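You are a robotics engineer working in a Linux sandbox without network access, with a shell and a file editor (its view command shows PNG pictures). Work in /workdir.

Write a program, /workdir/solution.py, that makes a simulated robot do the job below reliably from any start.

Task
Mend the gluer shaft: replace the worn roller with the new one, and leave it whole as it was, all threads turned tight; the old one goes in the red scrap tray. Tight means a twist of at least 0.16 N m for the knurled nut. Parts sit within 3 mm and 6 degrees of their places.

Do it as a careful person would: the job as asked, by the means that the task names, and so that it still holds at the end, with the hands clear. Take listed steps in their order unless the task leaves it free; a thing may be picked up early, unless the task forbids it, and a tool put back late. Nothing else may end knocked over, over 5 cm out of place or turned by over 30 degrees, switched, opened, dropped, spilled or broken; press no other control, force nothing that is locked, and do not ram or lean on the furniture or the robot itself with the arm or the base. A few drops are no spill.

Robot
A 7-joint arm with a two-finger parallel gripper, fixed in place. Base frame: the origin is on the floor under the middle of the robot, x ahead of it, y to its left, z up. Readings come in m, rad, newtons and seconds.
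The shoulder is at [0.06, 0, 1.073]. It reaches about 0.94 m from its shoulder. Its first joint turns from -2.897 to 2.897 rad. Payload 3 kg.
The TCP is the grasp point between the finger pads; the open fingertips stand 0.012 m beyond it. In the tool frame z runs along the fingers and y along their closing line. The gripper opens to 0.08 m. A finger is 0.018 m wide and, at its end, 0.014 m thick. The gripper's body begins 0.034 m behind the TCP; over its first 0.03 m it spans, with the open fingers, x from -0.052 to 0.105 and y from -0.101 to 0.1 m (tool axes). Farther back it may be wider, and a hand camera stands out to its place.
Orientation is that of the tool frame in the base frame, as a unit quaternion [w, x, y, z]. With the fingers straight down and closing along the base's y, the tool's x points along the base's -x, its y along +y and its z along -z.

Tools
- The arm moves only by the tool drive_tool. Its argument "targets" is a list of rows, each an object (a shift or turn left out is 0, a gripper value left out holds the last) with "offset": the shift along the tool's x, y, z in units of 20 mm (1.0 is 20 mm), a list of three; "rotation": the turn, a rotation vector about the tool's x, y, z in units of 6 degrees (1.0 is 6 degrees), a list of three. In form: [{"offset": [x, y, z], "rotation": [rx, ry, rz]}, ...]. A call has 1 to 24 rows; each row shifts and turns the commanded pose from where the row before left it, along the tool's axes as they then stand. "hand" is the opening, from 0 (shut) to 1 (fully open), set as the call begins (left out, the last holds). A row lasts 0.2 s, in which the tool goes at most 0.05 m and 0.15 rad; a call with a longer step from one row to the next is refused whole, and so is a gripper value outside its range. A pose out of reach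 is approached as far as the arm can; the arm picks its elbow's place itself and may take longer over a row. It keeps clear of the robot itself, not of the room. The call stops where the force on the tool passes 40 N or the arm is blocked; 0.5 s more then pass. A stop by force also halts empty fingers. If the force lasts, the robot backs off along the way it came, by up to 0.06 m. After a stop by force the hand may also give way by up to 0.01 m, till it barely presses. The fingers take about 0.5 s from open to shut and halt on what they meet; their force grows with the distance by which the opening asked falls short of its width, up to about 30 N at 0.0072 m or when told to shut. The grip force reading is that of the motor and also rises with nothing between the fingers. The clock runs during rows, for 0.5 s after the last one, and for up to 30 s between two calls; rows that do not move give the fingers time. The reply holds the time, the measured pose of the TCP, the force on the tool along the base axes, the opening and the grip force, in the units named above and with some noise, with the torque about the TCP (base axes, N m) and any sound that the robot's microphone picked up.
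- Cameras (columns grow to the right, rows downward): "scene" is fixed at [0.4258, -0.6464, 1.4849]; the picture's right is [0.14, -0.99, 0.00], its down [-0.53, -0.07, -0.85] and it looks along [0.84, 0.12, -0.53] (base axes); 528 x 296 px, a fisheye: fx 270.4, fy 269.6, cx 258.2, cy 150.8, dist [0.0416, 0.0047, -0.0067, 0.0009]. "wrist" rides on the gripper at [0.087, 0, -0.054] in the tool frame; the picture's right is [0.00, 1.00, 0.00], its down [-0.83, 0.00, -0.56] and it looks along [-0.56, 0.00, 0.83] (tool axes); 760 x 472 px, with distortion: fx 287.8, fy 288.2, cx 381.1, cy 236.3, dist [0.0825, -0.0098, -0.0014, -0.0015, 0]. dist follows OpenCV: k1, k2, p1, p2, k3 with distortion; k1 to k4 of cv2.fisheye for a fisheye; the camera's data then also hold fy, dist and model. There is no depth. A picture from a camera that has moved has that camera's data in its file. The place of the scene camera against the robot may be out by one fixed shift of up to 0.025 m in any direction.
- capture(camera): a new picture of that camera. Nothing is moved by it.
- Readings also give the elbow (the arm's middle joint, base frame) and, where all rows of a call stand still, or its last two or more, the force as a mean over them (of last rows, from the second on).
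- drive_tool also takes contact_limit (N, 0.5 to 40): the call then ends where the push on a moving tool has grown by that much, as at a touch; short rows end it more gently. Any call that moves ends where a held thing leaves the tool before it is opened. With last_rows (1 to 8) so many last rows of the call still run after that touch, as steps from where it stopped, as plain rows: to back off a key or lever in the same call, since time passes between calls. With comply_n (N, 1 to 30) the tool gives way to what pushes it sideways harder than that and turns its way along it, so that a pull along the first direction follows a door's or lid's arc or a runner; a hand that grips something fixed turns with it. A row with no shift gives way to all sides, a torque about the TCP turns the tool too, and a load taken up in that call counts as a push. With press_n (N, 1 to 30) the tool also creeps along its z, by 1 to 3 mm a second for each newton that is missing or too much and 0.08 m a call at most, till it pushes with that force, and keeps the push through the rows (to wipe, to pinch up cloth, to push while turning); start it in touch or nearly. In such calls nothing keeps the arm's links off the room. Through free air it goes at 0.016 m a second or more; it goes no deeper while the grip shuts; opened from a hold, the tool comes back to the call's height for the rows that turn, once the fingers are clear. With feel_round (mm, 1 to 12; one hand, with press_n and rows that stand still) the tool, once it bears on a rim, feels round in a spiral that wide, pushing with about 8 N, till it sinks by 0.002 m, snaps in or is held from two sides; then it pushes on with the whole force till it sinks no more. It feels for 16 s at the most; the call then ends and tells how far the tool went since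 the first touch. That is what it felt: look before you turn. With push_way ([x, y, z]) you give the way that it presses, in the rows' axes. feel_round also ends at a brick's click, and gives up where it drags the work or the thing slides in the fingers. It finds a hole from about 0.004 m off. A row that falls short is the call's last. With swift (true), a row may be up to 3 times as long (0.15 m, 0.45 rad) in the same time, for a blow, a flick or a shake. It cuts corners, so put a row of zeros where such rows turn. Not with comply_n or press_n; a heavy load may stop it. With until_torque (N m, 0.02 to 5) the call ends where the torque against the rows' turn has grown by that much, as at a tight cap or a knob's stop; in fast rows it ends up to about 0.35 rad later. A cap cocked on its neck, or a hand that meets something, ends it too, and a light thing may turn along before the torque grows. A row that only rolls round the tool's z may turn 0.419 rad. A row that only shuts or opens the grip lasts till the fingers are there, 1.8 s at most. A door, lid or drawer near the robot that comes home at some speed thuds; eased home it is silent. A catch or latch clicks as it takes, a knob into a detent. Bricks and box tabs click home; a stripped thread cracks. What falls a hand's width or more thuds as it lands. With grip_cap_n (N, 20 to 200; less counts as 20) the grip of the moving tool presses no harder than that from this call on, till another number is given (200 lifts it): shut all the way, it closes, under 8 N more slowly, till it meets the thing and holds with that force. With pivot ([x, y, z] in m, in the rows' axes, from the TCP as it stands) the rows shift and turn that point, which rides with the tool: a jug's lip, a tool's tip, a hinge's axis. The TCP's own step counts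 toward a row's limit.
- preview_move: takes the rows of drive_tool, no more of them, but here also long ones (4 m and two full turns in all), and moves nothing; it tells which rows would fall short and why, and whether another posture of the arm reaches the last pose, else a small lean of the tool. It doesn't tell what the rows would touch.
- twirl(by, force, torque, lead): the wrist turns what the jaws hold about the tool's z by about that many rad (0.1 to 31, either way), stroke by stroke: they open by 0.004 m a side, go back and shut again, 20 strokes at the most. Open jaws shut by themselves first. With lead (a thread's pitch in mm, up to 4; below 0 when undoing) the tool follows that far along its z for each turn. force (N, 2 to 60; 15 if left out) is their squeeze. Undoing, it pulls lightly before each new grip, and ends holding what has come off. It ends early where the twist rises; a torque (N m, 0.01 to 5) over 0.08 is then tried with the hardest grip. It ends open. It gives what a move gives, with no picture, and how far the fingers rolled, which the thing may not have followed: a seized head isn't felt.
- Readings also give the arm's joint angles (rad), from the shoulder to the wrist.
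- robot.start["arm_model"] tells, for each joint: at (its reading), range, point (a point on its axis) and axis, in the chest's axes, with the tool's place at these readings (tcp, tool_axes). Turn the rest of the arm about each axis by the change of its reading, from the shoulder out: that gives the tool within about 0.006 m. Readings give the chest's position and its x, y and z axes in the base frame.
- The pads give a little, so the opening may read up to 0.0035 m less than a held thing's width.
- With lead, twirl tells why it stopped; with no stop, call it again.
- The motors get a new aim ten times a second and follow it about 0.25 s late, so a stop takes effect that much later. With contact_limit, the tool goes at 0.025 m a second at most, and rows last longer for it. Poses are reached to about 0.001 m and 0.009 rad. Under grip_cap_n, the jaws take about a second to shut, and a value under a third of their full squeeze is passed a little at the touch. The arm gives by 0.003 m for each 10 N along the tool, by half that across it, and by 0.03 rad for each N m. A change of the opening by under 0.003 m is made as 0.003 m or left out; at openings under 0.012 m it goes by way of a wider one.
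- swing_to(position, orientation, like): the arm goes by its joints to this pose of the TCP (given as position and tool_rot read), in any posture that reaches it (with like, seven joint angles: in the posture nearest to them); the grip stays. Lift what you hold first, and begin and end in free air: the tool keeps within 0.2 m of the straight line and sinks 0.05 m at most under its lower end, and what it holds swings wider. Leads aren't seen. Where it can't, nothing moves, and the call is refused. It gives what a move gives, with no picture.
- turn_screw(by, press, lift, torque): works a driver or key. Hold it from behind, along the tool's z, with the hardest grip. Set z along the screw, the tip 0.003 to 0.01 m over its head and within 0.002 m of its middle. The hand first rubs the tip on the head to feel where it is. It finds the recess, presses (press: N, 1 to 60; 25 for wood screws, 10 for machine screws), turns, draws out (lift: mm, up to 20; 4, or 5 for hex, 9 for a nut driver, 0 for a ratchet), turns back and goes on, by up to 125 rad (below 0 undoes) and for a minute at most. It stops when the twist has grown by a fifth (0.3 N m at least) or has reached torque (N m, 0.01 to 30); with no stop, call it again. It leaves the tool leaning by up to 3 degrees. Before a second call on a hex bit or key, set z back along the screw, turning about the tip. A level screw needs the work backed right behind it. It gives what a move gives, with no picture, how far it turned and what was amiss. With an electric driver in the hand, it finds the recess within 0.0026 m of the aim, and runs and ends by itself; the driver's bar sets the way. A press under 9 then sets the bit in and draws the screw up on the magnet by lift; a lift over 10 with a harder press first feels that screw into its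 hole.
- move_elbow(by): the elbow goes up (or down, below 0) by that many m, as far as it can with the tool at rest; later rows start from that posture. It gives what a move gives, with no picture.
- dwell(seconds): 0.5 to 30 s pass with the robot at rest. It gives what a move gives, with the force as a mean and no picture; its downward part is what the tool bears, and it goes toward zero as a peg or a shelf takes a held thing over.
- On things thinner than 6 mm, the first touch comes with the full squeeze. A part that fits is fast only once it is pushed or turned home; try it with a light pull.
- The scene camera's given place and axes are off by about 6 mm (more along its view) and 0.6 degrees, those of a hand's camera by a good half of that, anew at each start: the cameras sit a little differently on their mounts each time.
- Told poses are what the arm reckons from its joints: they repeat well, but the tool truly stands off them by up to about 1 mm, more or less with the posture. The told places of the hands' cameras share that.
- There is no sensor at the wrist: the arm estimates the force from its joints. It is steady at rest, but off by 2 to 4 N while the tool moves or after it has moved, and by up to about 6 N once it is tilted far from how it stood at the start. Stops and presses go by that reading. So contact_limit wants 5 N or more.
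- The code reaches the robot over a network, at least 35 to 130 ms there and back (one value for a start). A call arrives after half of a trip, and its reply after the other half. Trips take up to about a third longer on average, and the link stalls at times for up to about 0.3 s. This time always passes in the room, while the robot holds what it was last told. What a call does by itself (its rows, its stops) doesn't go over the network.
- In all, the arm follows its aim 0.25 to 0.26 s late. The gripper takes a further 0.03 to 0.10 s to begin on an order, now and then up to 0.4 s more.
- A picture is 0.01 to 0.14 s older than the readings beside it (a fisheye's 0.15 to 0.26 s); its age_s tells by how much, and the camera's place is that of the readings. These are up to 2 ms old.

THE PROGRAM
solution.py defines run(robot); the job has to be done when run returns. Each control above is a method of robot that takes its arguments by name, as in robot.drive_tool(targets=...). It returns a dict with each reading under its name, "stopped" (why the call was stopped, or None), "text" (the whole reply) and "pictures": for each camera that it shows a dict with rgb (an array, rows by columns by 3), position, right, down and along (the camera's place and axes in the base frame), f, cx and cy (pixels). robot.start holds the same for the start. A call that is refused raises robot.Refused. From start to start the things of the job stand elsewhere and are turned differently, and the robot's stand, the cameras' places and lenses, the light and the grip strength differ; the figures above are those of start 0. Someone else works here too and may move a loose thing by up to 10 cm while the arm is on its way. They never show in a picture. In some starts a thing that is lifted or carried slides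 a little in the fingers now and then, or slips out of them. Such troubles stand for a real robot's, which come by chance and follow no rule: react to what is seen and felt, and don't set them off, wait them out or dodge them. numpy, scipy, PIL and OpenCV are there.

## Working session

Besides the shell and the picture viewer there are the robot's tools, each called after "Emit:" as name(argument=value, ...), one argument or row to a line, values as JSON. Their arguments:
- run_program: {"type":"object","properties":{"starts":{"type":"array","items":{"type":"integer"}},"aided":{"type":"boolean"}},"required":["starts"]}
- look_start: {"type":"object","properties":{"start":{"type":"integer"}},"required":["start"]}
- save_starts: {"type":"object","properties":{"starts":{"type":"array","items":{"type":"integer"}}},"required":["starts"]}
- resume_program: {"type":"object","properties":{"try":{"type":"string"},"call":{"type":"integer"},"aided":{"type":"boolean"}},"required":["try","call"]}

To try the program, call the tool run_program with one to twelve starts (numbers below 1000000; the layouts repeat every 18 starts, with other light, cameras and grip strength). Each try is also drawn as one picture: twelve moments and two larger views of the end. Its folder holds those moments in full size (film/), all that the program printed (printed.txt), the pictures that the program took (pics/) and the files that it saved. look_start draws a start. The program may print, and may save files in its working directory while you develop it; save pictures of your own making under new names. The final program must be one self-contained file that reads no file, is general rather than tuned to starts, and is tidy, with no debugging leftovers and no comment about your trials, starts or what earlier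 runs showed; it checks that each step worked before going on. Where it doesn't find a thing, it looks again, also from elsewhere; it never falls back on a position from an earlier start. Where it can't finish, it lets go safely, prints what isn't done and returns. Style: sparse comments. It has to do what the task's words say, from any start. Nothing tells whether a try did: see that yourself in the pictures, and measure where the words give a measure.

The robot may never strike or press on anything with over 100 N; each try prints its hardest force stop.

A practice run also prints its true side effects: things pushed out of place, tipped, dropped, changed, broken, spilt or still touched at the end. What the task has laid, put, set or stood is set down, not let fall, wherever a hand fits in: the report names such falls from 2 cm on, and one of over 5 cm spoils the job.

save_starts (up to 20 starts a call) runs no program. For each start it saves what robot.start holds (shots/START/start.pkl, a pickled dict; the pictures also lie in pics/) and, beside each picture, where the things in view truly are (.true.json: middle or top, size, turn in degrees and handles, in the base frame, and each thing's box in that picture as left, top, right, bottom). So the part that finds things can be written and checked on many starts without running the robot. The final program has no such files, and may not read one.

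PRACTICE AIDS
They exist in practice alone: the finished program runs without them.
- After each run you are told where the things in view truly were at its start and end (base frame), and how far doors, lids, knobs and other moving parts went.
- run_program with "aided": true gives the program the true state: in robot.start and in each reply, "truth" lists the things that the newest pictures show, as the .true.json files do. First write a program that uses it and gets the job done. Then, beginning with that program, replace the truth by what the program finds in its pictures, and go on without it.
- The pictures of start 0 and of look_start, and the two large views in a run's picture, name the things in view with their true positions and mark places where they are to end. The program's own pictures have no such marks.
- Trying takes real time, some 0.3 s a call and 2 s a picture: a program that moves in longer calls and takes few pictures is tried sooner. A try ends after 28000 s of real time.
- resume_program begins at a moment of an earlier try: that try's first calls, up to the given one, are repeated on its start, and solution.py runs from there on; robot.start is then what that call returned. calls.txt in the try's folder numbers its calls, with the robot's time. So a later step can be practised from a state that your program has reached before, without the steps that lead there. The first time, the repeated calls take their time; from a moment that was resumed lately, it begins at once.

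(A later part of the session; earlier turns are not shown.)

View /tmp/w0.png

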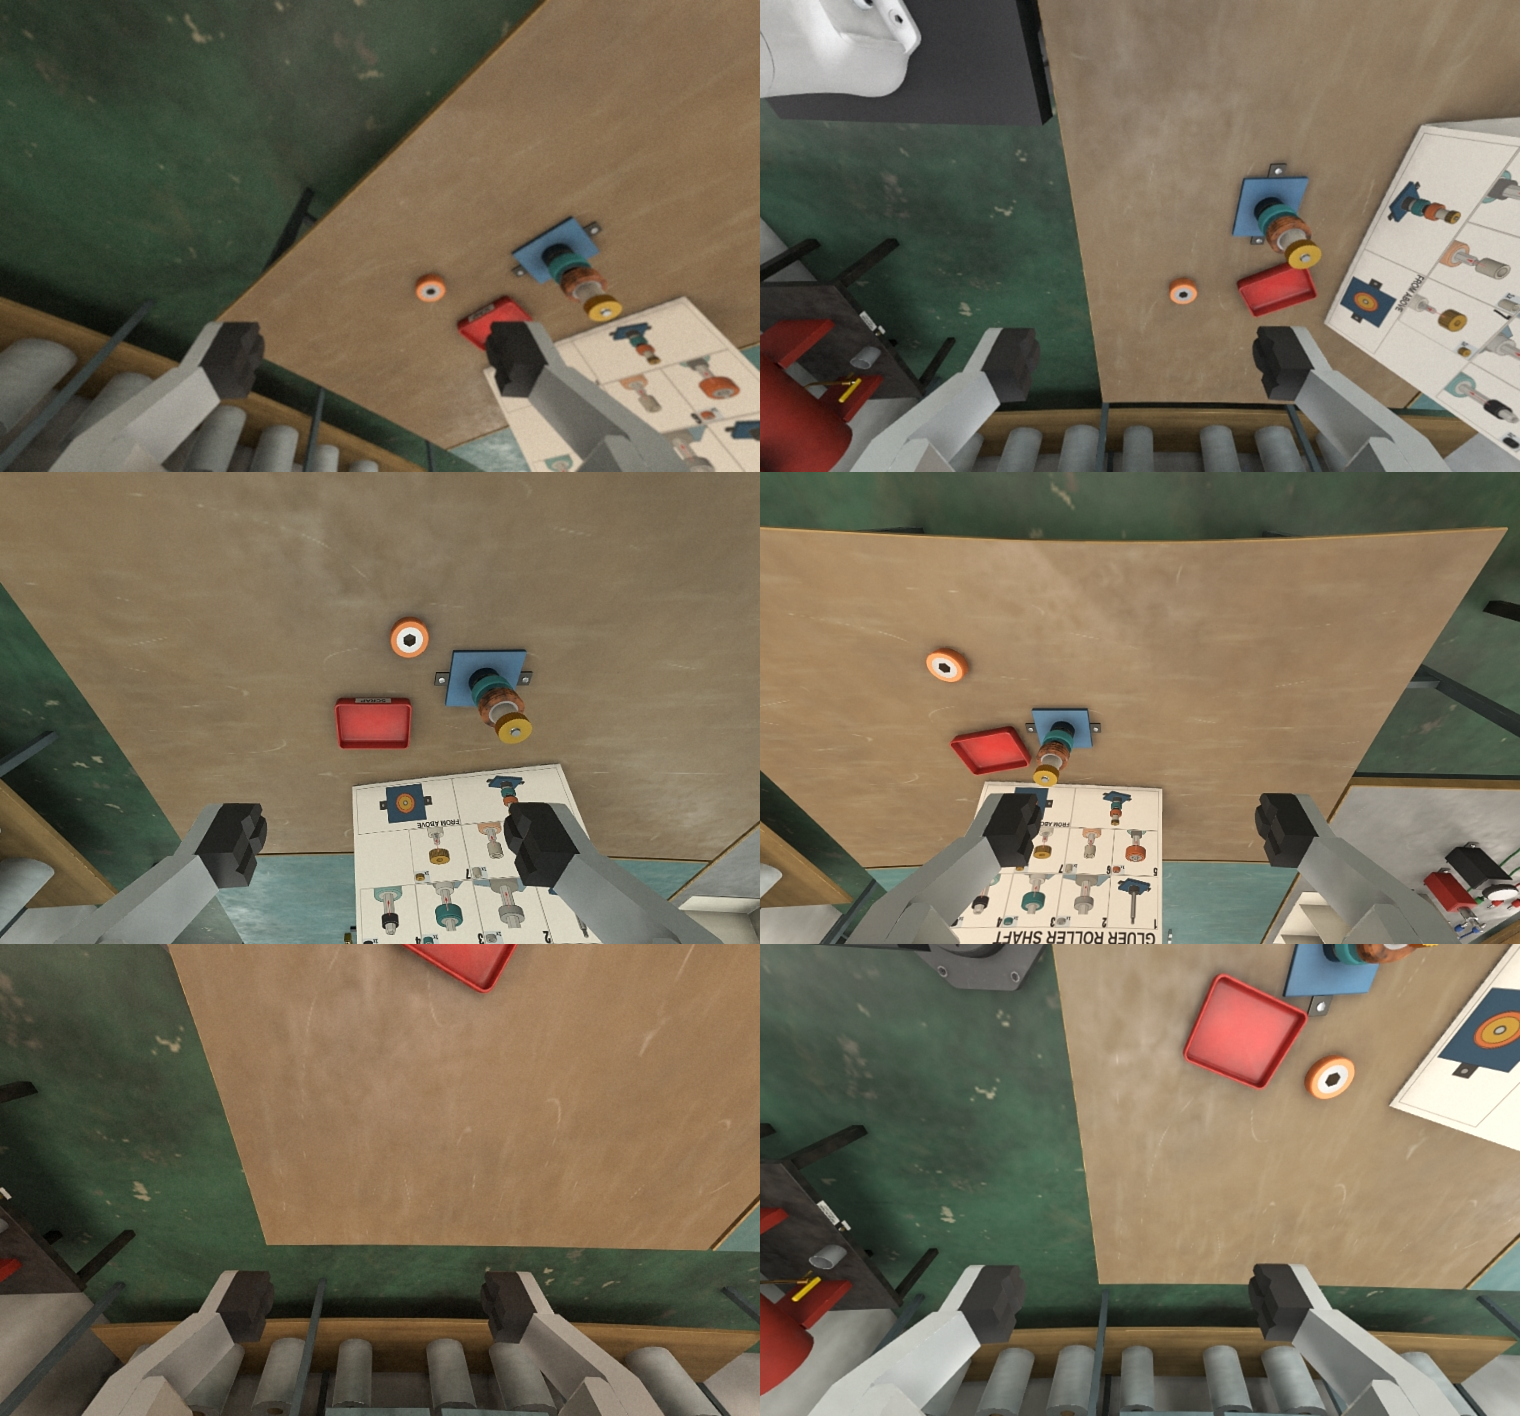

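View /tmp/w1.png

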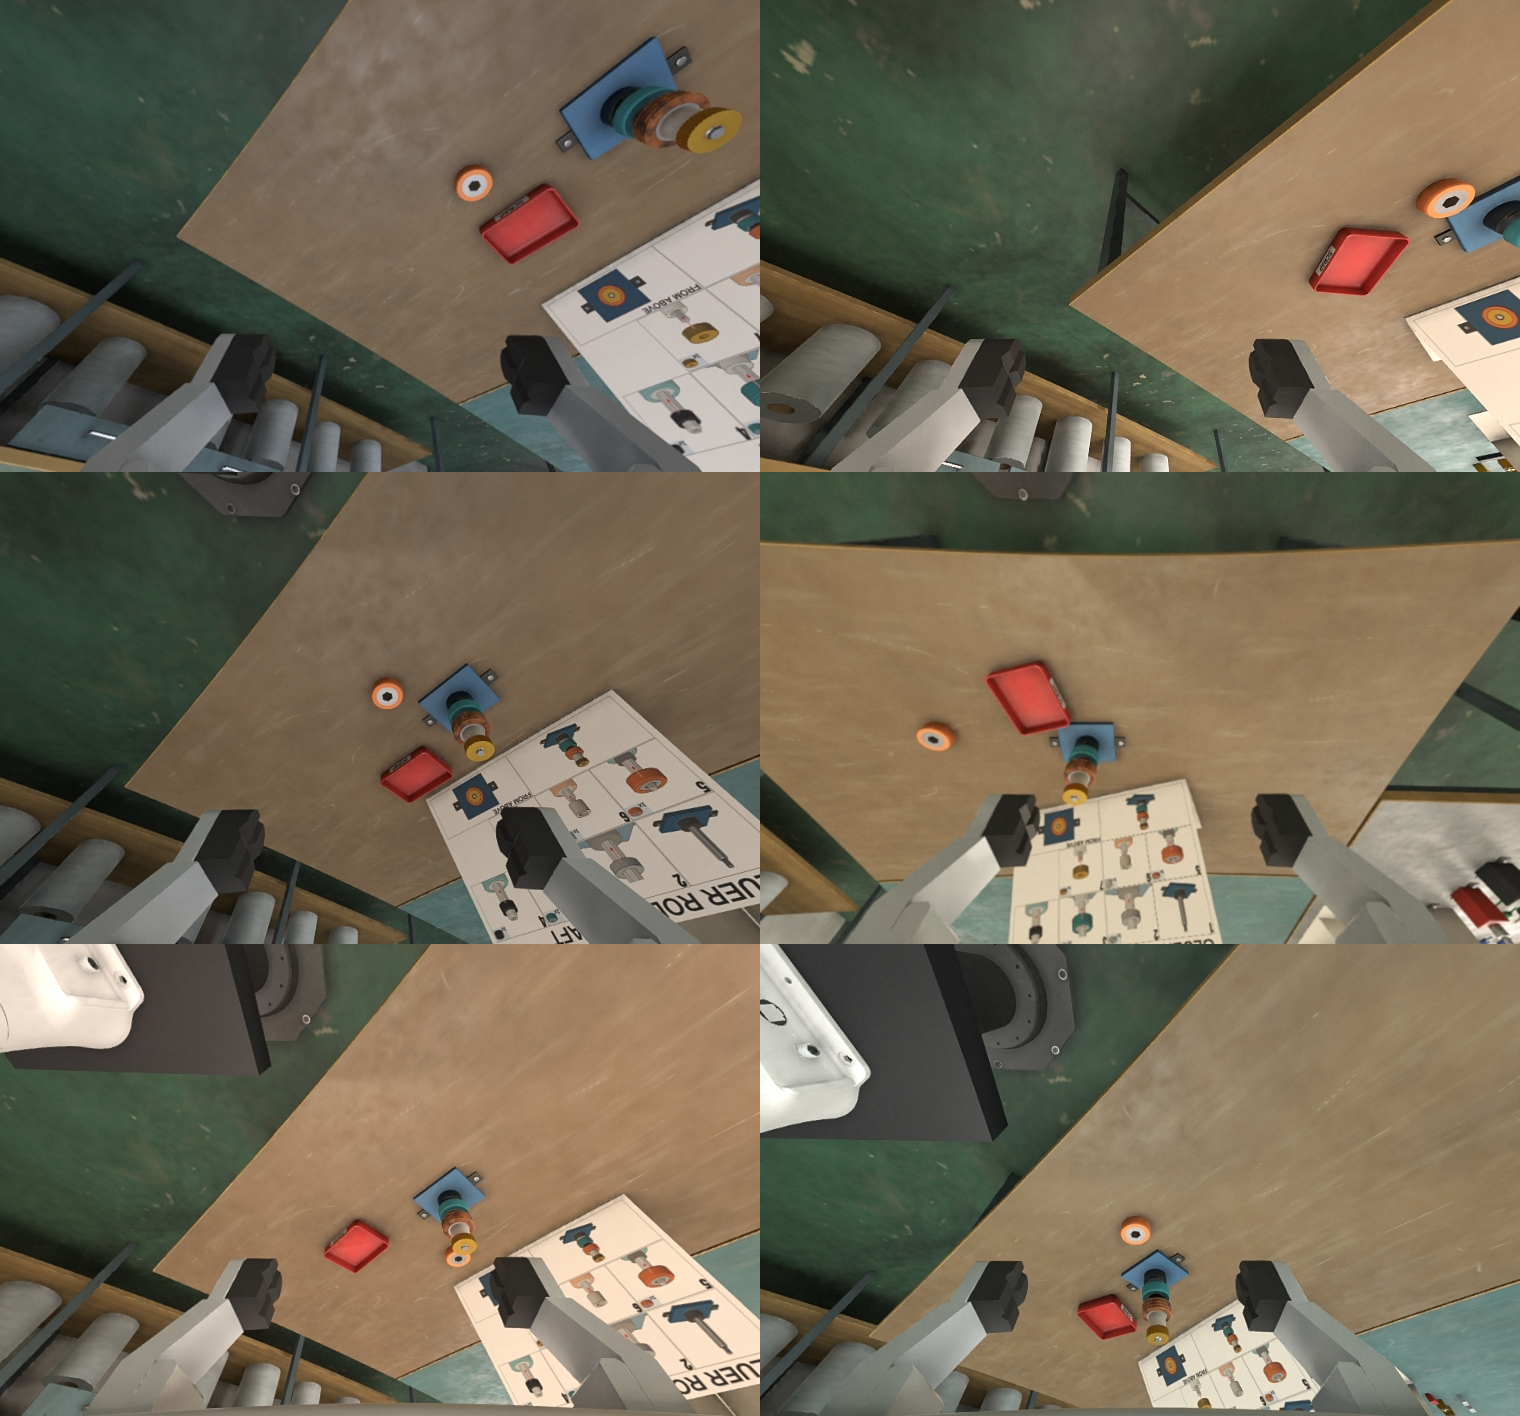

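View /tmp/w2.png

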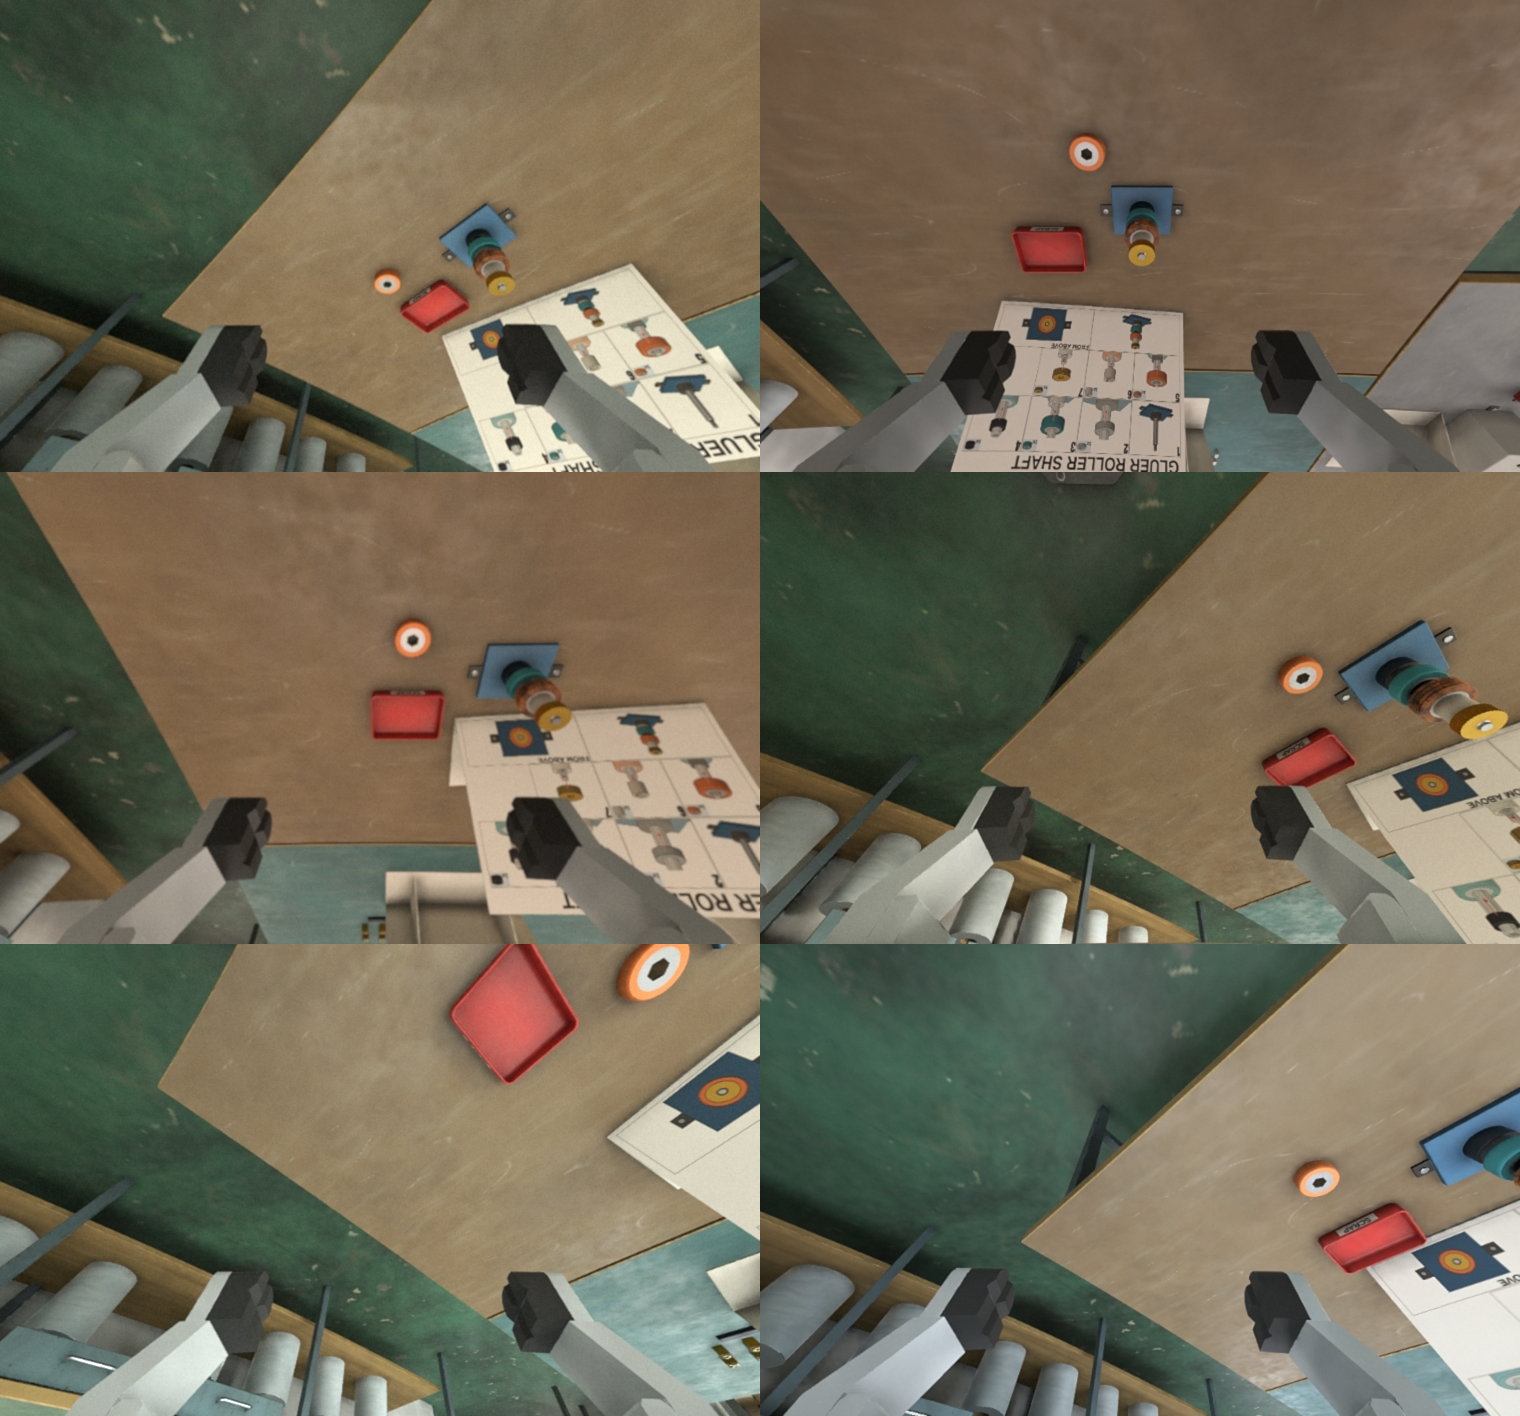

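View /tmp/s.png

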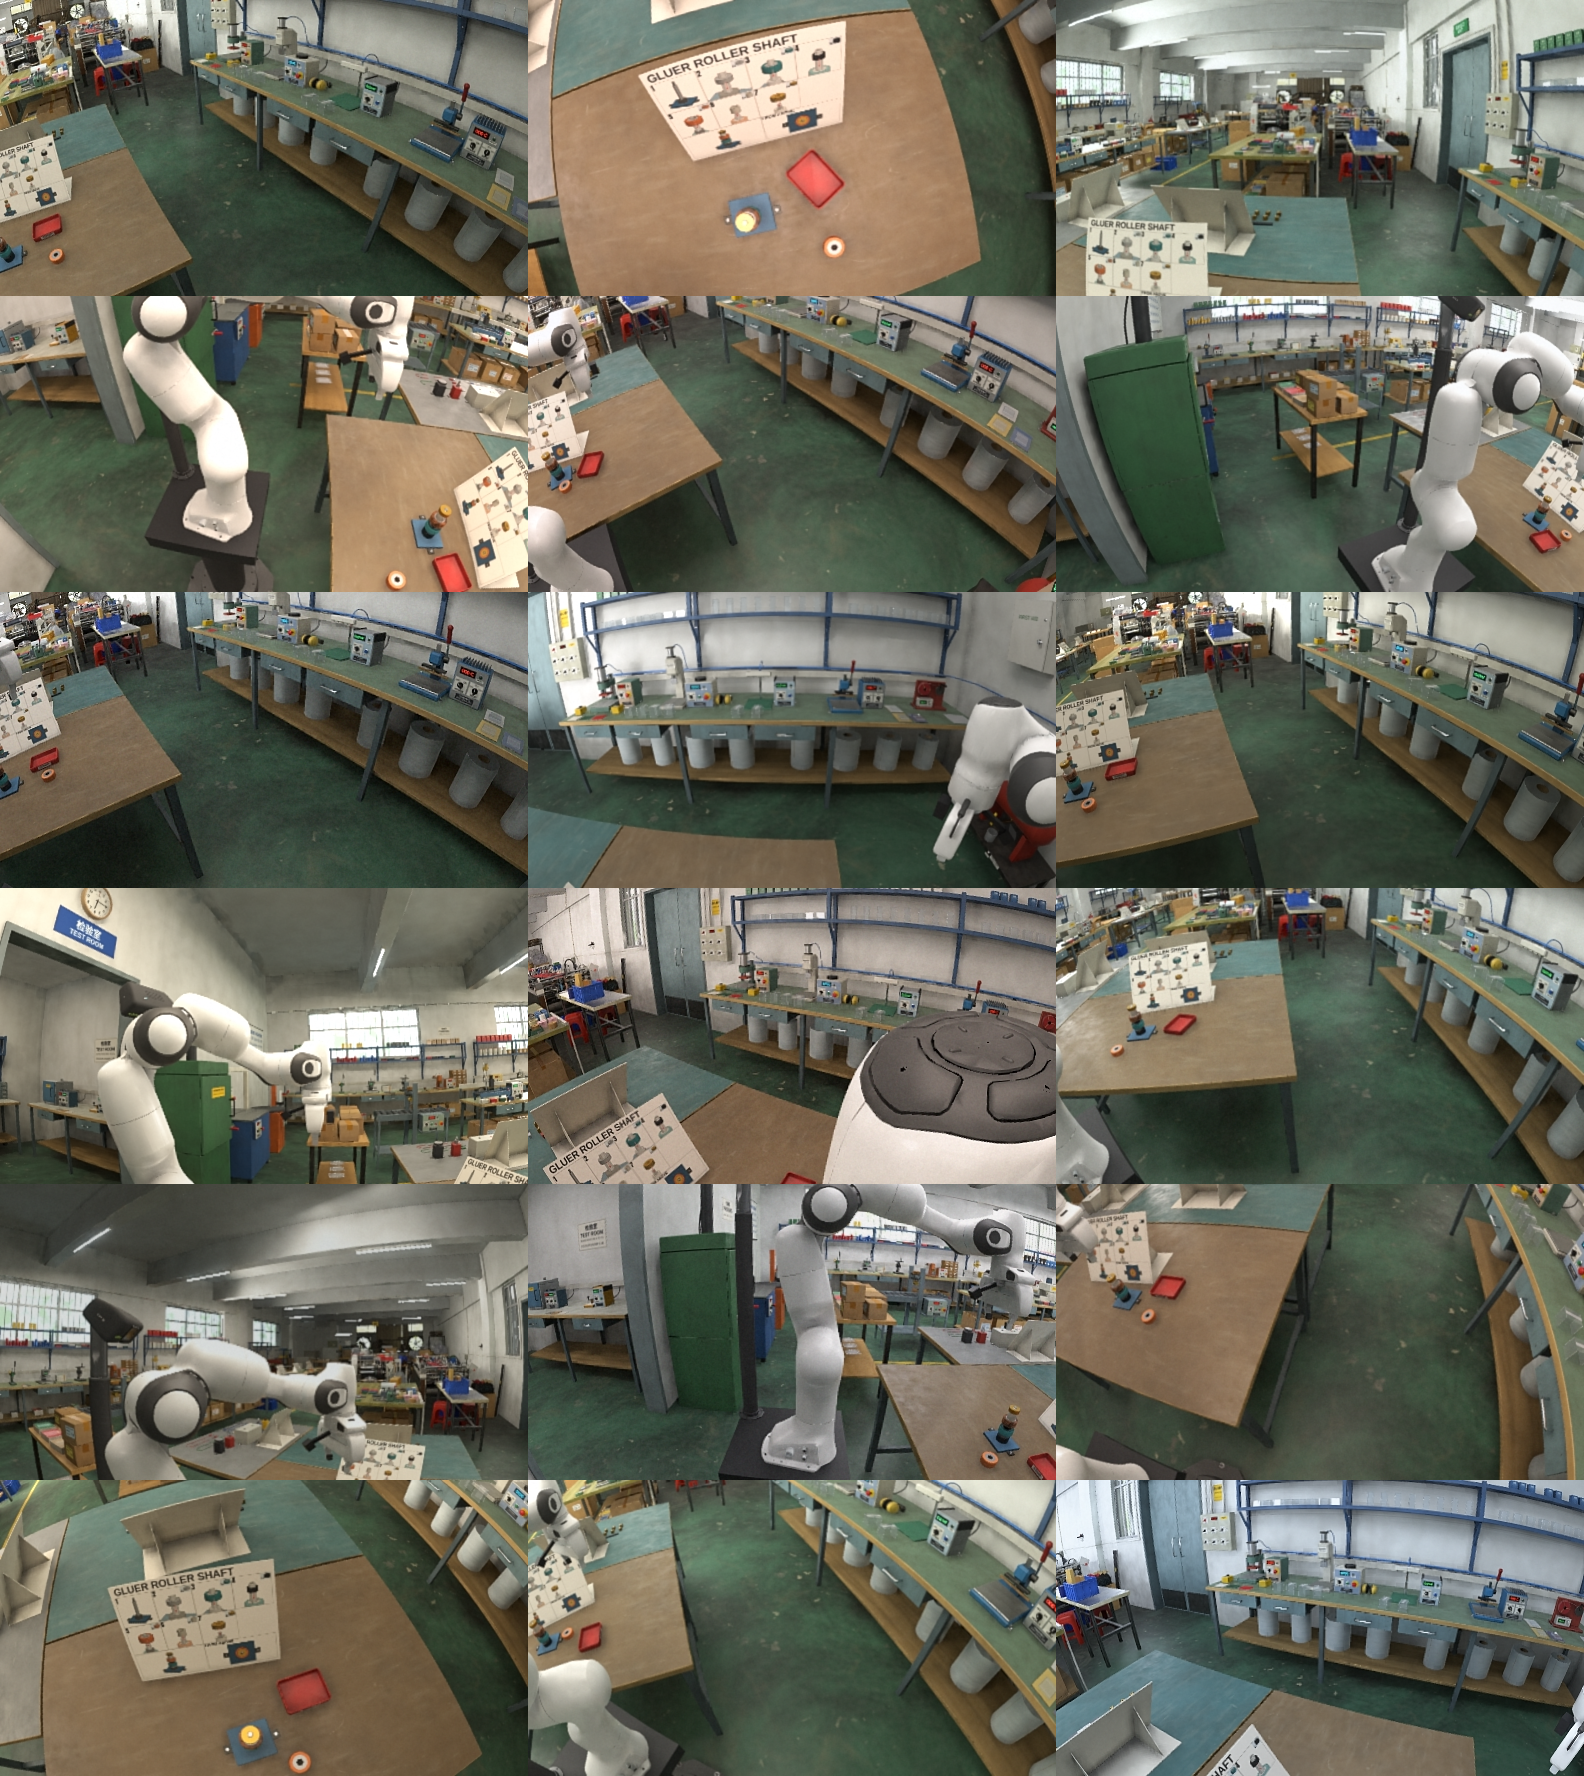

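```bash
mkdir -p /workdir/dev; cd /workdir; cat > dev/base.py <<'EOF'
import numpy as np, cv2, pickle
from scipy.spatial.transform import Rotation as Rot

def quat_to_mat(q):
    return Rot.from_quat([q[1], q[2], q[3], q[0]]).as_matrix()

def down(yaw):
    c, s = np.cos(yaw), np.sin(yaw)
    return np.array([[-c, -s, 0], [-s, c, 0], [0, 0, -1.0]])

class Arm:
    def __init__(self, robot):
        self.robot = robot
        self.last = robot.start
        self.sync()
        self.n = 0
    def sync(self):
        self.p = np.array(self.last['position'], float)
        self.R = quat_to_mat(self.last['tool_rot'])
    def call(self, name, **kw):
        r = getattr(self.robot, name)(**kw)
        if 'position' in r: self.last = r
        return r
    def rows(self, p, R, step=0.04, turn=0.14):
        p = np.array(p, float)
        rv = Rot.from_matrix(self.R.T @ R).as_rotvec()
        n = int(max(1, np.ceil(np.linalg.norm(p - self.p) / step), np.ceil(np.linalg.norm(rv) / turn)))
        out = []
        for i in range(n):
            Ri = self.R @ Rot.from_rotvec(rv * i / n).as_matrix()
            out.append({'offset': (Ri.T @ (p - self.p) / n / 0.02).tolist(), 'rotation': (rv / n / np.radians(6)).tolist()})
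        return out
    def move(self, p, R=None, step=0.04, turn=0.14, **kw):
        R = self.R if R is None else R
        rows = self.rows(p, R, step, turn)
        while rows:
            r = self.call('drive_tool', targets=rows[:24], **kw)
            rows = rows[24:]
            if r['stopped']:
                self.sync()
                return r
        self.p, self.R = np.array(p, float), R
        return r
    def shot(self, tag):
        r = self.robot.capture(camera='wrist')
        pickle.dump({k: r[k] for k in r}, open(f'{tag}.pkl', 'wb'))
        return r
EOF
cat dev/base.py > solution.py; cat >> solution.py <<'EOF'

def run(robot):
    a = Arm(robot)
    T = {t['name']: t for t in robot.start['truth']}
    print(robot.start['truth'])
    s = np.array(T['knurled nut']['centre'])
    n = np.array(T['new roller']['centre'])
    az = np.arctan2(s[1], s[0] - 0.06)
    u = np.array([np.cos(az), np.sin(az), 0])
    r = a.move(s + [0, 0, 0.15] - 0.05 * u, down(az)); print(r['text'], r.keys(), r['pictures'].keys()); print(a.p)
    r = a.shot('a'); print(r['text'], r.keys())
    r = a.move(s + [0, 0, 0.04], down(az)); print(r['text']); print(a.p)
    a.shot('b')
    r = a.move(s + [0, 0, 0.0], down(az)); print(r['text']); print(a.p)
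    a.shot('c')
    r = a.move(s + [0, 0, 0.05], down(az))
    Rt = down(az) @ Rot.from_rotvec([0, -0.6, 0]).as_matrix()
    print(Rt)
    r = a.move(s + [0, 0, 0.12] - 0.02*u, Rt); print(r['text']); print(a.p)
    a.shot('d')
    r = a.move(s + [0, 0, 0.05] - 0.1*u, Rt); print(r['text']); print(a.p)
    r = a.move(s + [0, 0, -0.02] - 0.07*u, Rt); print(r['text']); print(a.p)
    a.shot('e')
    r = a.move(s + [0, 0, 0.05] - 0.1*u, down(az)); print(r['text']); print(a.p)
    r = a.move([n[0], n[1], 0.92], down(az+0.3))
    r = a.move([n[0], n[1], 0.80], down(az+0.3)); print(r['text']); print(a.p)
    a.shot('f')
    r = a.move([n[0], n[1], 0.95], down(az))
EOF
```

```text
(no output)
```

Emit:
run_program(
  starts=[2],
  aided=true,
)

```text
start 2: the program ran to its end; ended at 18 s after 17 calls; force stops 0; side effects: none; picture: runs/002_start2/film.png
truly, at the start (base frame, m): shaft collar middle [0.675, 0.05, 0.776], turned -90.0 degrees; belt roller middle [0.675, 0.05, 0.793], turned -90.0 degrees; short spacer sleeve middle [0.675, 0.05, 0.811], turned -90.0 degrees; new roller middle [0.601, -0.075, 0.751], turned -86.0 degrees; long spacer sleeve middle [0.675, 0.05, 0.853], turned -90.0 degrees; knurled nut middle [0.675, 0.05, 0.874], turned -90.0 degrees; worn roller middle [0.675, 0.05, 0.829], turned -90.0 degrees; red scrap tray top [0.76, -0.13, 0.744], turned -90.0 degrees; scrap tray middle [0.76, -0.13, 0.752], turned -90.0 degrees
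truly, at the end (base frame, m): shaft collar middle [0.675, 0.05, 0.776], turned -90.0 degrees; belt roller middle [0.675, 0.05, 0.793], turned -90.0 degrees; short spacer sleeve middle [0.675, 0.05, 0.811], turned -90.0 degrees; new roller middle [0.601, -0.075, 0.751], turned -86.0 degrees; long spacer sleeve middle [0.675, 0.05, 0.853], turned -90.0 degrees; knurled nut middle [0.675, 0.05, 0.874], turned -90.0 degrees; worn roller middle [0.675, 0.05, 0.829], turned -90.0 degrees; red scrap tray top [0.76, -0.13, 0.744], turned -90.0 degrees; scrap tray middle [0.76, -0.13, 0.752], turned -90.0 degrees; leaflet middle [0.994, 0.044, 0.873], turned -80.0 degrees
.675 0.05  0.874]
[[-0.8226214  -0.08103345  0.56278558]
 [-0.06687979  0.99671138  0.04575493]
 [-0.56464247  0.         -0.82533561]]
time: 8.5
position: [0.6543, 0.0483, 0.9943]
tool_rot: [0.297, -0.039, 0.954, 0.012]
ft_force: [-1.3, 1.2, -1.3]
torque: [-0.28, -0.17, -0.4]
grip_width: 0.0799
grip_force: 0.1
joint angles: [0.086, 0.105, -0.002, 2.414, 0.01, 0.019, -0.01]
elbow: [0.175, 0.01, 1.379]
joints allow a turn about the tool's z of: [2.967, -4.538]
chest position: [0.0001, -0.0, 1.073]
chest axes: [[1.0, 0.0, -0.0001], [0.0, 1.0, 0.0], [0.0001, 0.0, 1.0]]
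[0.65506577 0.04837933 0.994     ]
time: 9.7
position: [0.5749, 0.0419, 0.9243]
tool_rot: [0.297, -0.04, 0.954, 0.013]
ft_force: [-0.6, 0.4, -1.3]
torque: [0.11, -0.09, -0.19]
grip_width: 0.0799
grip_force: 0.1
joint angles: [0.054, 0.115, 0.03, 2.679, 0.01, -0.257, -0.012]
elbow: [0.1781, 0.009, 1.3769]
joints allow a turn about the tool's z of: [3.491, -5.061]
chest position: [-0.0, -0.0, 1.073]
chest axes: [[1.0, 0.0, -0.0001], [0.0, 1.0, 0.0], [0.0001, 0.0, 1.0]]
[0.57532886 0.04189666 0.924     ]
time: 10.7
position: [0.6056, 0.0445, 0.8537]
tool_rot: [0.295, -0.039, 0.954, 0.012]
ft_force: [-2.0, 1.2, -0.8]
torque: [-0.13, -0.17, -0.41]
grip_width: 0.0799
grip_force: 0.0
joint angles: [0.065, 0.393, 0.021, 2.539, 0.019, -0.391, -0.021]
elbow: [0.2571, 0.0141, 1.3331]
joints allow a turn about the tool's z of: [3.142, -4.712]
chest position: [0.0001, -0.0001, 1.073]
chest axes: [[1.0, 0.0, -0.0001], [0.0, 1.0, 0.0001], [0.0001, -0.0001, 1.0]]
[0.6052302  0.04432766 0.854     ]
time: 12.4
position: [0.5751, 0.0414, 0.9241]
tool_rot: [0.001, -0.042, 0.999, 0.002]
ft_force: [-0.2, 0.1, -1.3]
torque: [-0.02, -0.07, -0.13]
grip_width: 0.0799
grip_force: 0.1
joint angles: [0.119, 0.127, -0.038, 2.33, 0.014, 0.682, -0.014]
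elbow: [0.1811, 0.0109, 1.376]
joints allow a turn about the tool's z of: [2.094, -3.665]
chest position: [-0.0, -0.0, 1.073]
chest axes: [[1.0, 0.0, 0.0], [0.0, 1.0, 0.0], [0.0, 0.0, 1.0]]
[0.57532886 0.04189666 0.924     ]
time: 16.2
position: [0.6009, -0.0747, 0.7996]
tool_rot: [-0.002, -0.189, 0.982, -0.001]
ft_force: [-1.1, -0.3, -1.1]
torque: [-0.06, -0.05, -0.09]
grip_width: 0.0799
grip_force: 0.0
joint angles: [-0.061, 0.475, -0.07, 2.218, 0.065, 0.452, -0.56]
elbow: [0.277, -0.0189, 1.3169]
joints allow a turn about the tool's z of: [3.316, -3.84]
chest position: [-0.0, -0.0, 1.073]
chest axes: [[1.0, 0.0, 0.0], [0.0, 1.0, 0.0], [0.0, 0.0, 1.0]]
[ 0.601 -0.075  0.8  ]
```

```bash
cd /workdir; ls -R runs/002_start2 | head -50; head -c 3500 runs/002_start2/printed.txt; cat runs/002_start2/calls.txt | cut -c1-200
```

```text
runs/002_start2:
a.pkl
b.pkl
c.pkl
calls.txt
d.pkl
e.pkl
f.pkl
film
film.png
pics
printed.txt
solution.py

runs/002_start2/film:
00_0s.png
01_0s.png
02_6s.png
03_6s.png
04_6s.png
05_12s.png
06_12s.png
07_18s.png
08_18s.png
09_18s.png
10_18s.png
11_18s.png

runs/002_start2/pics:
000_scene.json
000_scene.png
000_wrist.json
000_wrist.png
002_wrist.json
002_wrist.png
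004_wrist.json
004_wrist.png
007_wrist.json
007_wrist.png
010_wrist.json
010_wrist.png
013_wrist.json
013_wrist.png
018_wrist.json
018_wrist.png
[{'name': 'shaft collar', 'centre': [0.675, 0.05, 0.776], 'size': [0.04, 0.04, 0.012], 'yaw': -90.0, 'tilt': 0, 'foot_top_z': [0.77, 0.782]}, {'name': 'belt roller', 'centre': [0.675, 0.05, 0.793], 'size': [0.056, 0.056, 0.022], 'yaw': -90.0, 'tilt': 0, 'foot_top_z': [0.782, 0.804]}, {'name': 'short spacer sleeve', 'centre': [0.675, 0.05, 0.811], 'size': [0.032, 0.032, 0.014], 'yaw': -90.0, 'tilt': 0, 'foot_top_z': [0.804, 0.818]}, {'name': 'new roller', 'centre': [0.601, -0.075, 0.751], 'size': [0.056, 0.056, 0.022], 'yaw': -86.0, 'tilt': 0, 'foot_top_z': [0.74, 0.762]}, {'name': 'long spacer sleeve', 'centre': [0.675, 0.05, 0.853], 'size': [0.032, 0.032, 0.026], 'yaw': -90.0, 'tilt': 0, 'foot_top_z': [0.84, 0.866]}, {'name': 'knurled nut', 'centre': [0.675, 0.05, 0.874], 'size': [0.04, 0.04, 0.014], 'yaw': -90.0, 'tilt': 0, 'foot_top_z': [0.867, 0.881]}, {'name': 'worn roller', 'centre': [0.675, 0.05, 0.829], 'size': [0.056, 0.056, 0.022], 'yaw': -90.0, 'tilt': 0, 'foot_top_z': [0.818, 0.84]}, {'name': 'red scrap tray', 'top': [0.76, -0.13, 0.744], 'size': [0.124, 0.094], 'yaw': -90.0}, {'name': 'scrap tray', 'centre': [0.76, -0.13, 0.752], 'size': [0.13, 0.1, 0.025], 'yaw': -90.0, 'tilt': 0, 'foot_top_z': [0.74, 0.765]}]
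time: 2.5
position: [0.6253, 0.0457, 1.0243]
tool_rot: [0.001, -0.041, 0.999, 0.002]
ft_force: [-0.7, -1.4, -0.5]
torque: [0.0, -0.08, -0.09]
grip_width: 0.0799
grip_force: 0.0
joint angles: [0.086, 0.105, -0.007, 2.063, 0.005, 0.972, -0.005]
elbow: [0.175, 0.0091, 1.3789]
joints allow a turn about the tool's z of: [2.094, -3.665]
chest position: [-0.0, -0.0, 1.073]
chest axes: [[1.0, 0.0, 0.0], [0.0, 1.0, 0.0], [0.0, 0.0, 1.0]] dict_keys(['stopped', 'text', 'time', 'position', 'tool_rot', 'ft_force', 'torque', 'grip_width', 'grip_force', 'joint angles', 'elbow', "joints allow a turn about the tool's z of", 'chest position', 'chest axes', 'truth', 'pictures']) dict_keys([])
[0.62516443 0.04594833 1.024     ]
taken dict_keys(['stopped', 'text', 'taken', 'truth', 'pictures'])
time: 4.7
position: [0.6743, 0.0504, 0.9141]
tool_rot: [0.001, -0.041, 0.999, 0.002]
ft_force: [-2.1, -0.5, -1.3]
torque: [0.14, -0.09, 0.06]
grip_width: 0.0799
grip_force: 0.1
joint angles: [0.086, 0.394, -0.005, 1.958, 0.007, 0.787, -0.005]
elbow: [0.257, 0.017, 1.3331]
joints allow a turn about the tool's z of: [2.618, -4.189]
chest position: [-0.0, -0.0, 1.073]
chest axes: [[1.0, 0.0, 0.0], [0.0, 1.0, 0.0], [0.0, 0.0, 1.0]]
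[0.675 0.05  0.914]
time: 5.8
position: [0.6747, 0.0504, 0.8746]
tool_rot: [0.001, -0.041, 0.999, 0.002]
ft_force: [-1.7, 0.0, -0.1]
torque: [-0.09, -0.07, 0.09]
grip_width: 0.0799
grip_force: 0.1
joint angles: [0.086, 0.464, -0.003, 1.965, 0.007, 0.71, -0.005]
elbow: [0.2752, 0.0181, 1.3179]
joints allow a turn about the tool's z of: [2.618, -4.189]
chest position: [-0.0001, -0.0, 1.073]
chest axes: [[1.0, 0.0, 0.0001], [0.0, 1.0, 0.0], [-0.0001, 0.0, 1.0]]
[0.675 0.05  0.874]
[[-0.8226214  -0.08103345  0.56278558]
 [-0.06687979  0.99671138  0.04575493]
 [-0.56464247  0.         -0.82533561]]
time: 8.5
position: [0.6543, 0.0483, 0.9943]
tool_rot: [0.297, -0.039, 0.954, 0.012]
ft_force: [-1.3, 1.2, -1.3]
torque: [-0.28, -0.17, -0.4]
grip_width: 0.0799
grip_force: 0.1
joint angles: [0.086, 0.105, -0.002, 2.414, 0.01, 0.019, -0.01]
elbow: [0.175, 0.01, 1.379]
joints allow a turn about the tool's z of: [2.967, -4.538]
chest position: [0.0001, -0.0, 1.073]
chest axes: [[1.0, 0.0, -0.0001], [0.0, 1.0, 0.0], [0.0001, 0.0, 1.0]]
[1 2.5 s drive_tool
2 2.6 s capture
3 4.7 s drive_tool
4 4.8 s capture
5 5.8 s drive_tool
6 5.9 s capture
7 6.9 s drive_tool
8 8.5 s drive_tool
9 8.5 s capture
10 9.7 s drive_tool
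11 10.7 s drive_tool
12 10.8 s capture
13 12.4 s drive_tool
14 14.3 s drive_tool
15 16.2 s drive_tool
16 16.3 s capture
17 17.7 s drive_tool
```

```bash
cd /workdir/runs/002_start2/pics; python3 -c "
import cv2,numpy as np
a=[cv2.imread(f'{s:03d}_wrist.png') for s in [2,4,7,10,13,18]]
cv2.imwrite('/tmp/a.png',np.vstack([np.hstack(a[0:2]),np.hstack(a[2:4]),np.hstack(a[4:6])]))
"; cat 007_wrist.json
```

```text
{"position": [0.5881, 0.0431, 0.9281], "right": [-0.0808, 0.9968, 0.0037], "down": [0.8236, 0.0647, 0.5635], "along": [0.5614, 0.0486, -0.8261], "f": 287.8, "cx": 381.1, "cy": 236.3, "fy": 288.2, "dist": [0.0825, -0.0098, -0.0014, -0.0015, 0], "model": "radial", "age_s": 0.109}
```

View /tmp/a.png

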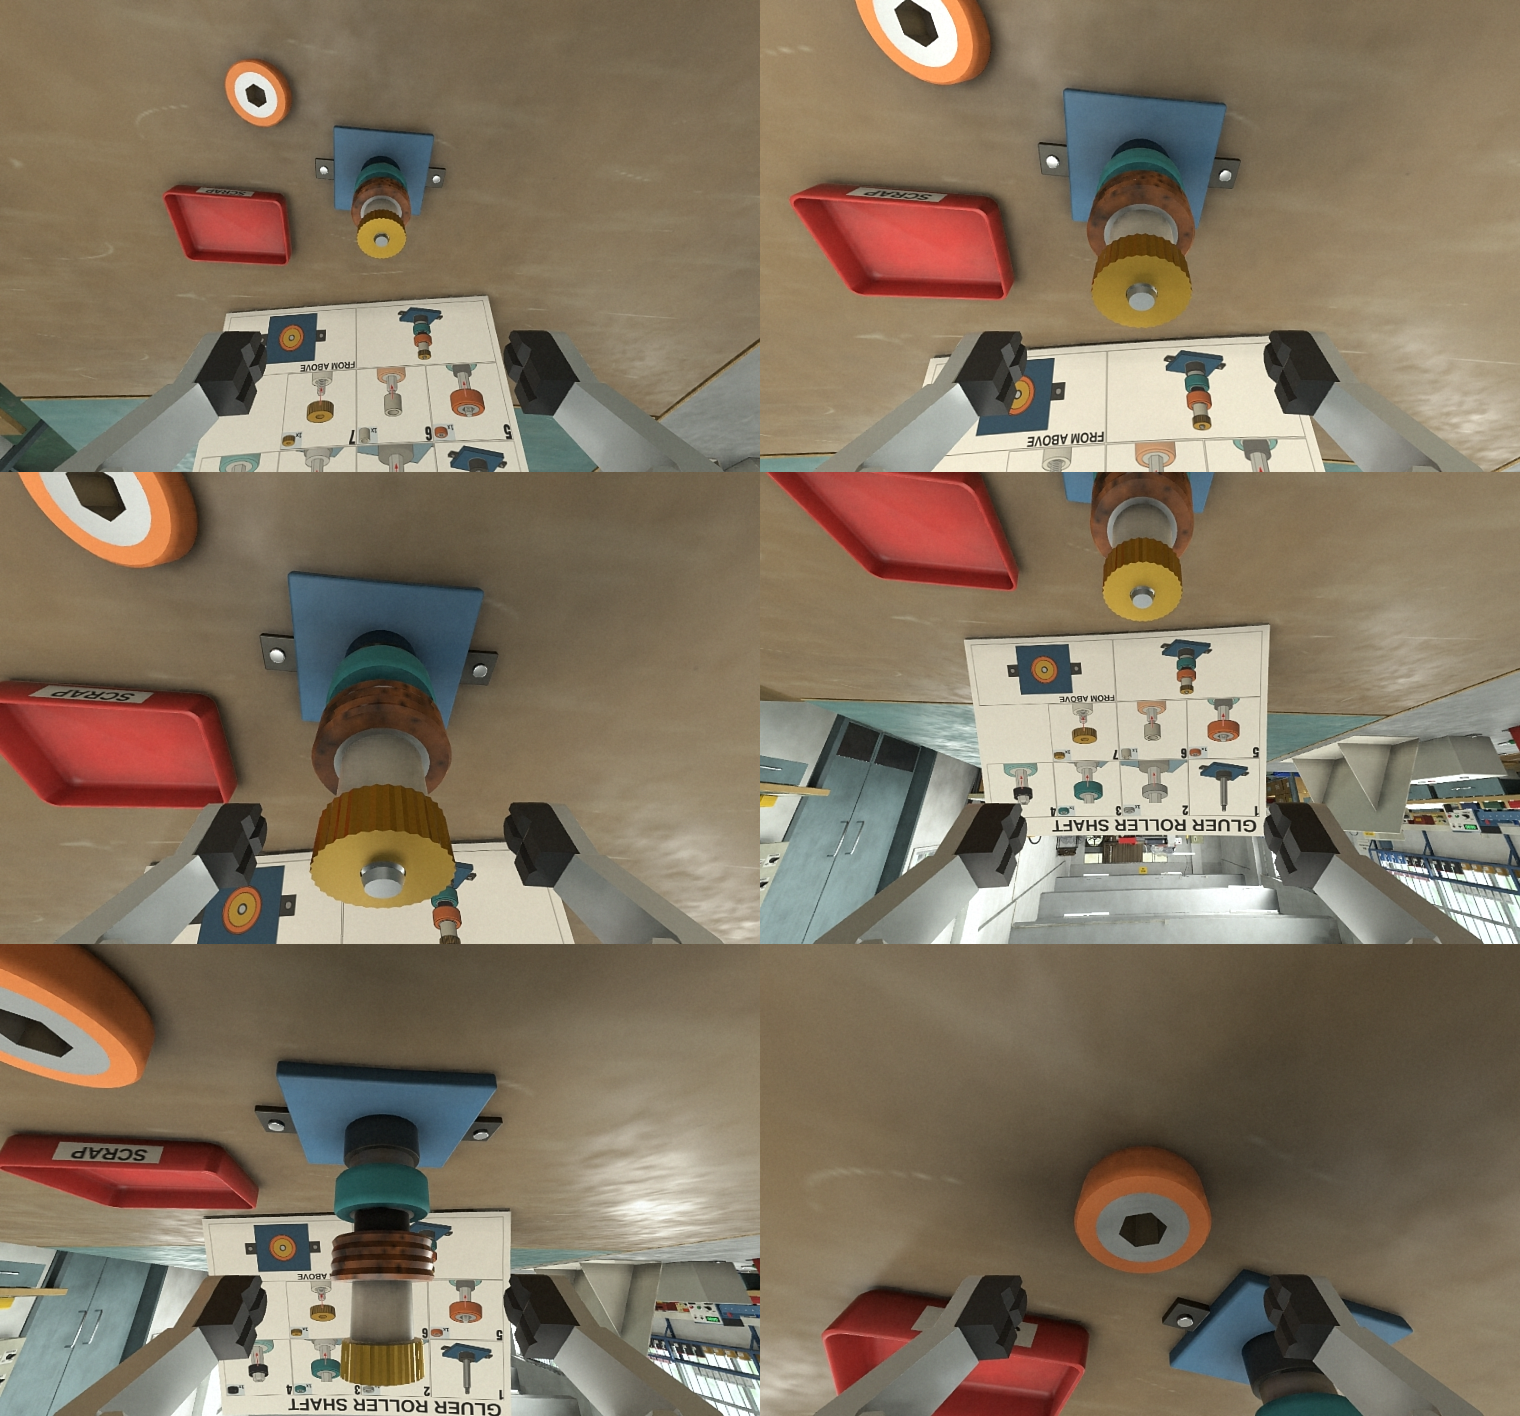

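```bash
cd /workdir/runs/002_start2/pics; python3 -c "
import cv2,numpy as np
a=cv2.imread('010_wrist.png')[140:375,195:525][::-1,::-1]
cv2.imwrite('/tmp/a.png',cv2.resize(a,None,fx=4,fy=4,interpolation=cv2.INTER_CUBIC))
"; cd /workdir; cat dev/base.py > solution.py; cat >> solution.py <<'EOF'

def brief(r):
    return ' | '.join(l for l in r['text'].split('\n') if not l.startswith(('chest', 'elbow', 'joint')))

def run(robot):
    a = Arm(robot)
    T = {t['name']: t for t in robot.start['truth']}
    s = np.array(T['knurled nut']['centre'])
    n = np.array(T['new roller']['centre'])
    az = np.arctan2(s[1], s[0] - 0.06)
    u = np.array([np.cos(az), np.sin(az), 0])
    r = a.move(s + [0, 0, 0.06], down(az))
    r = a.move(s + [0, 0, 0.003], down(az), step=0.02); print(brief(r))
    for k in range(4):
        r = a.call('twirl', by=-20, force=20, lead=-1.5, torque=1.0); print(brief(r)); print(list(r.keys()))
        print([t for t in r['truth'] if 'nut' in t['name']])
        a.shot(f't{k}')
        if r['grip_width'] < 0.041: break
EOF
```

```text
(no output)
```

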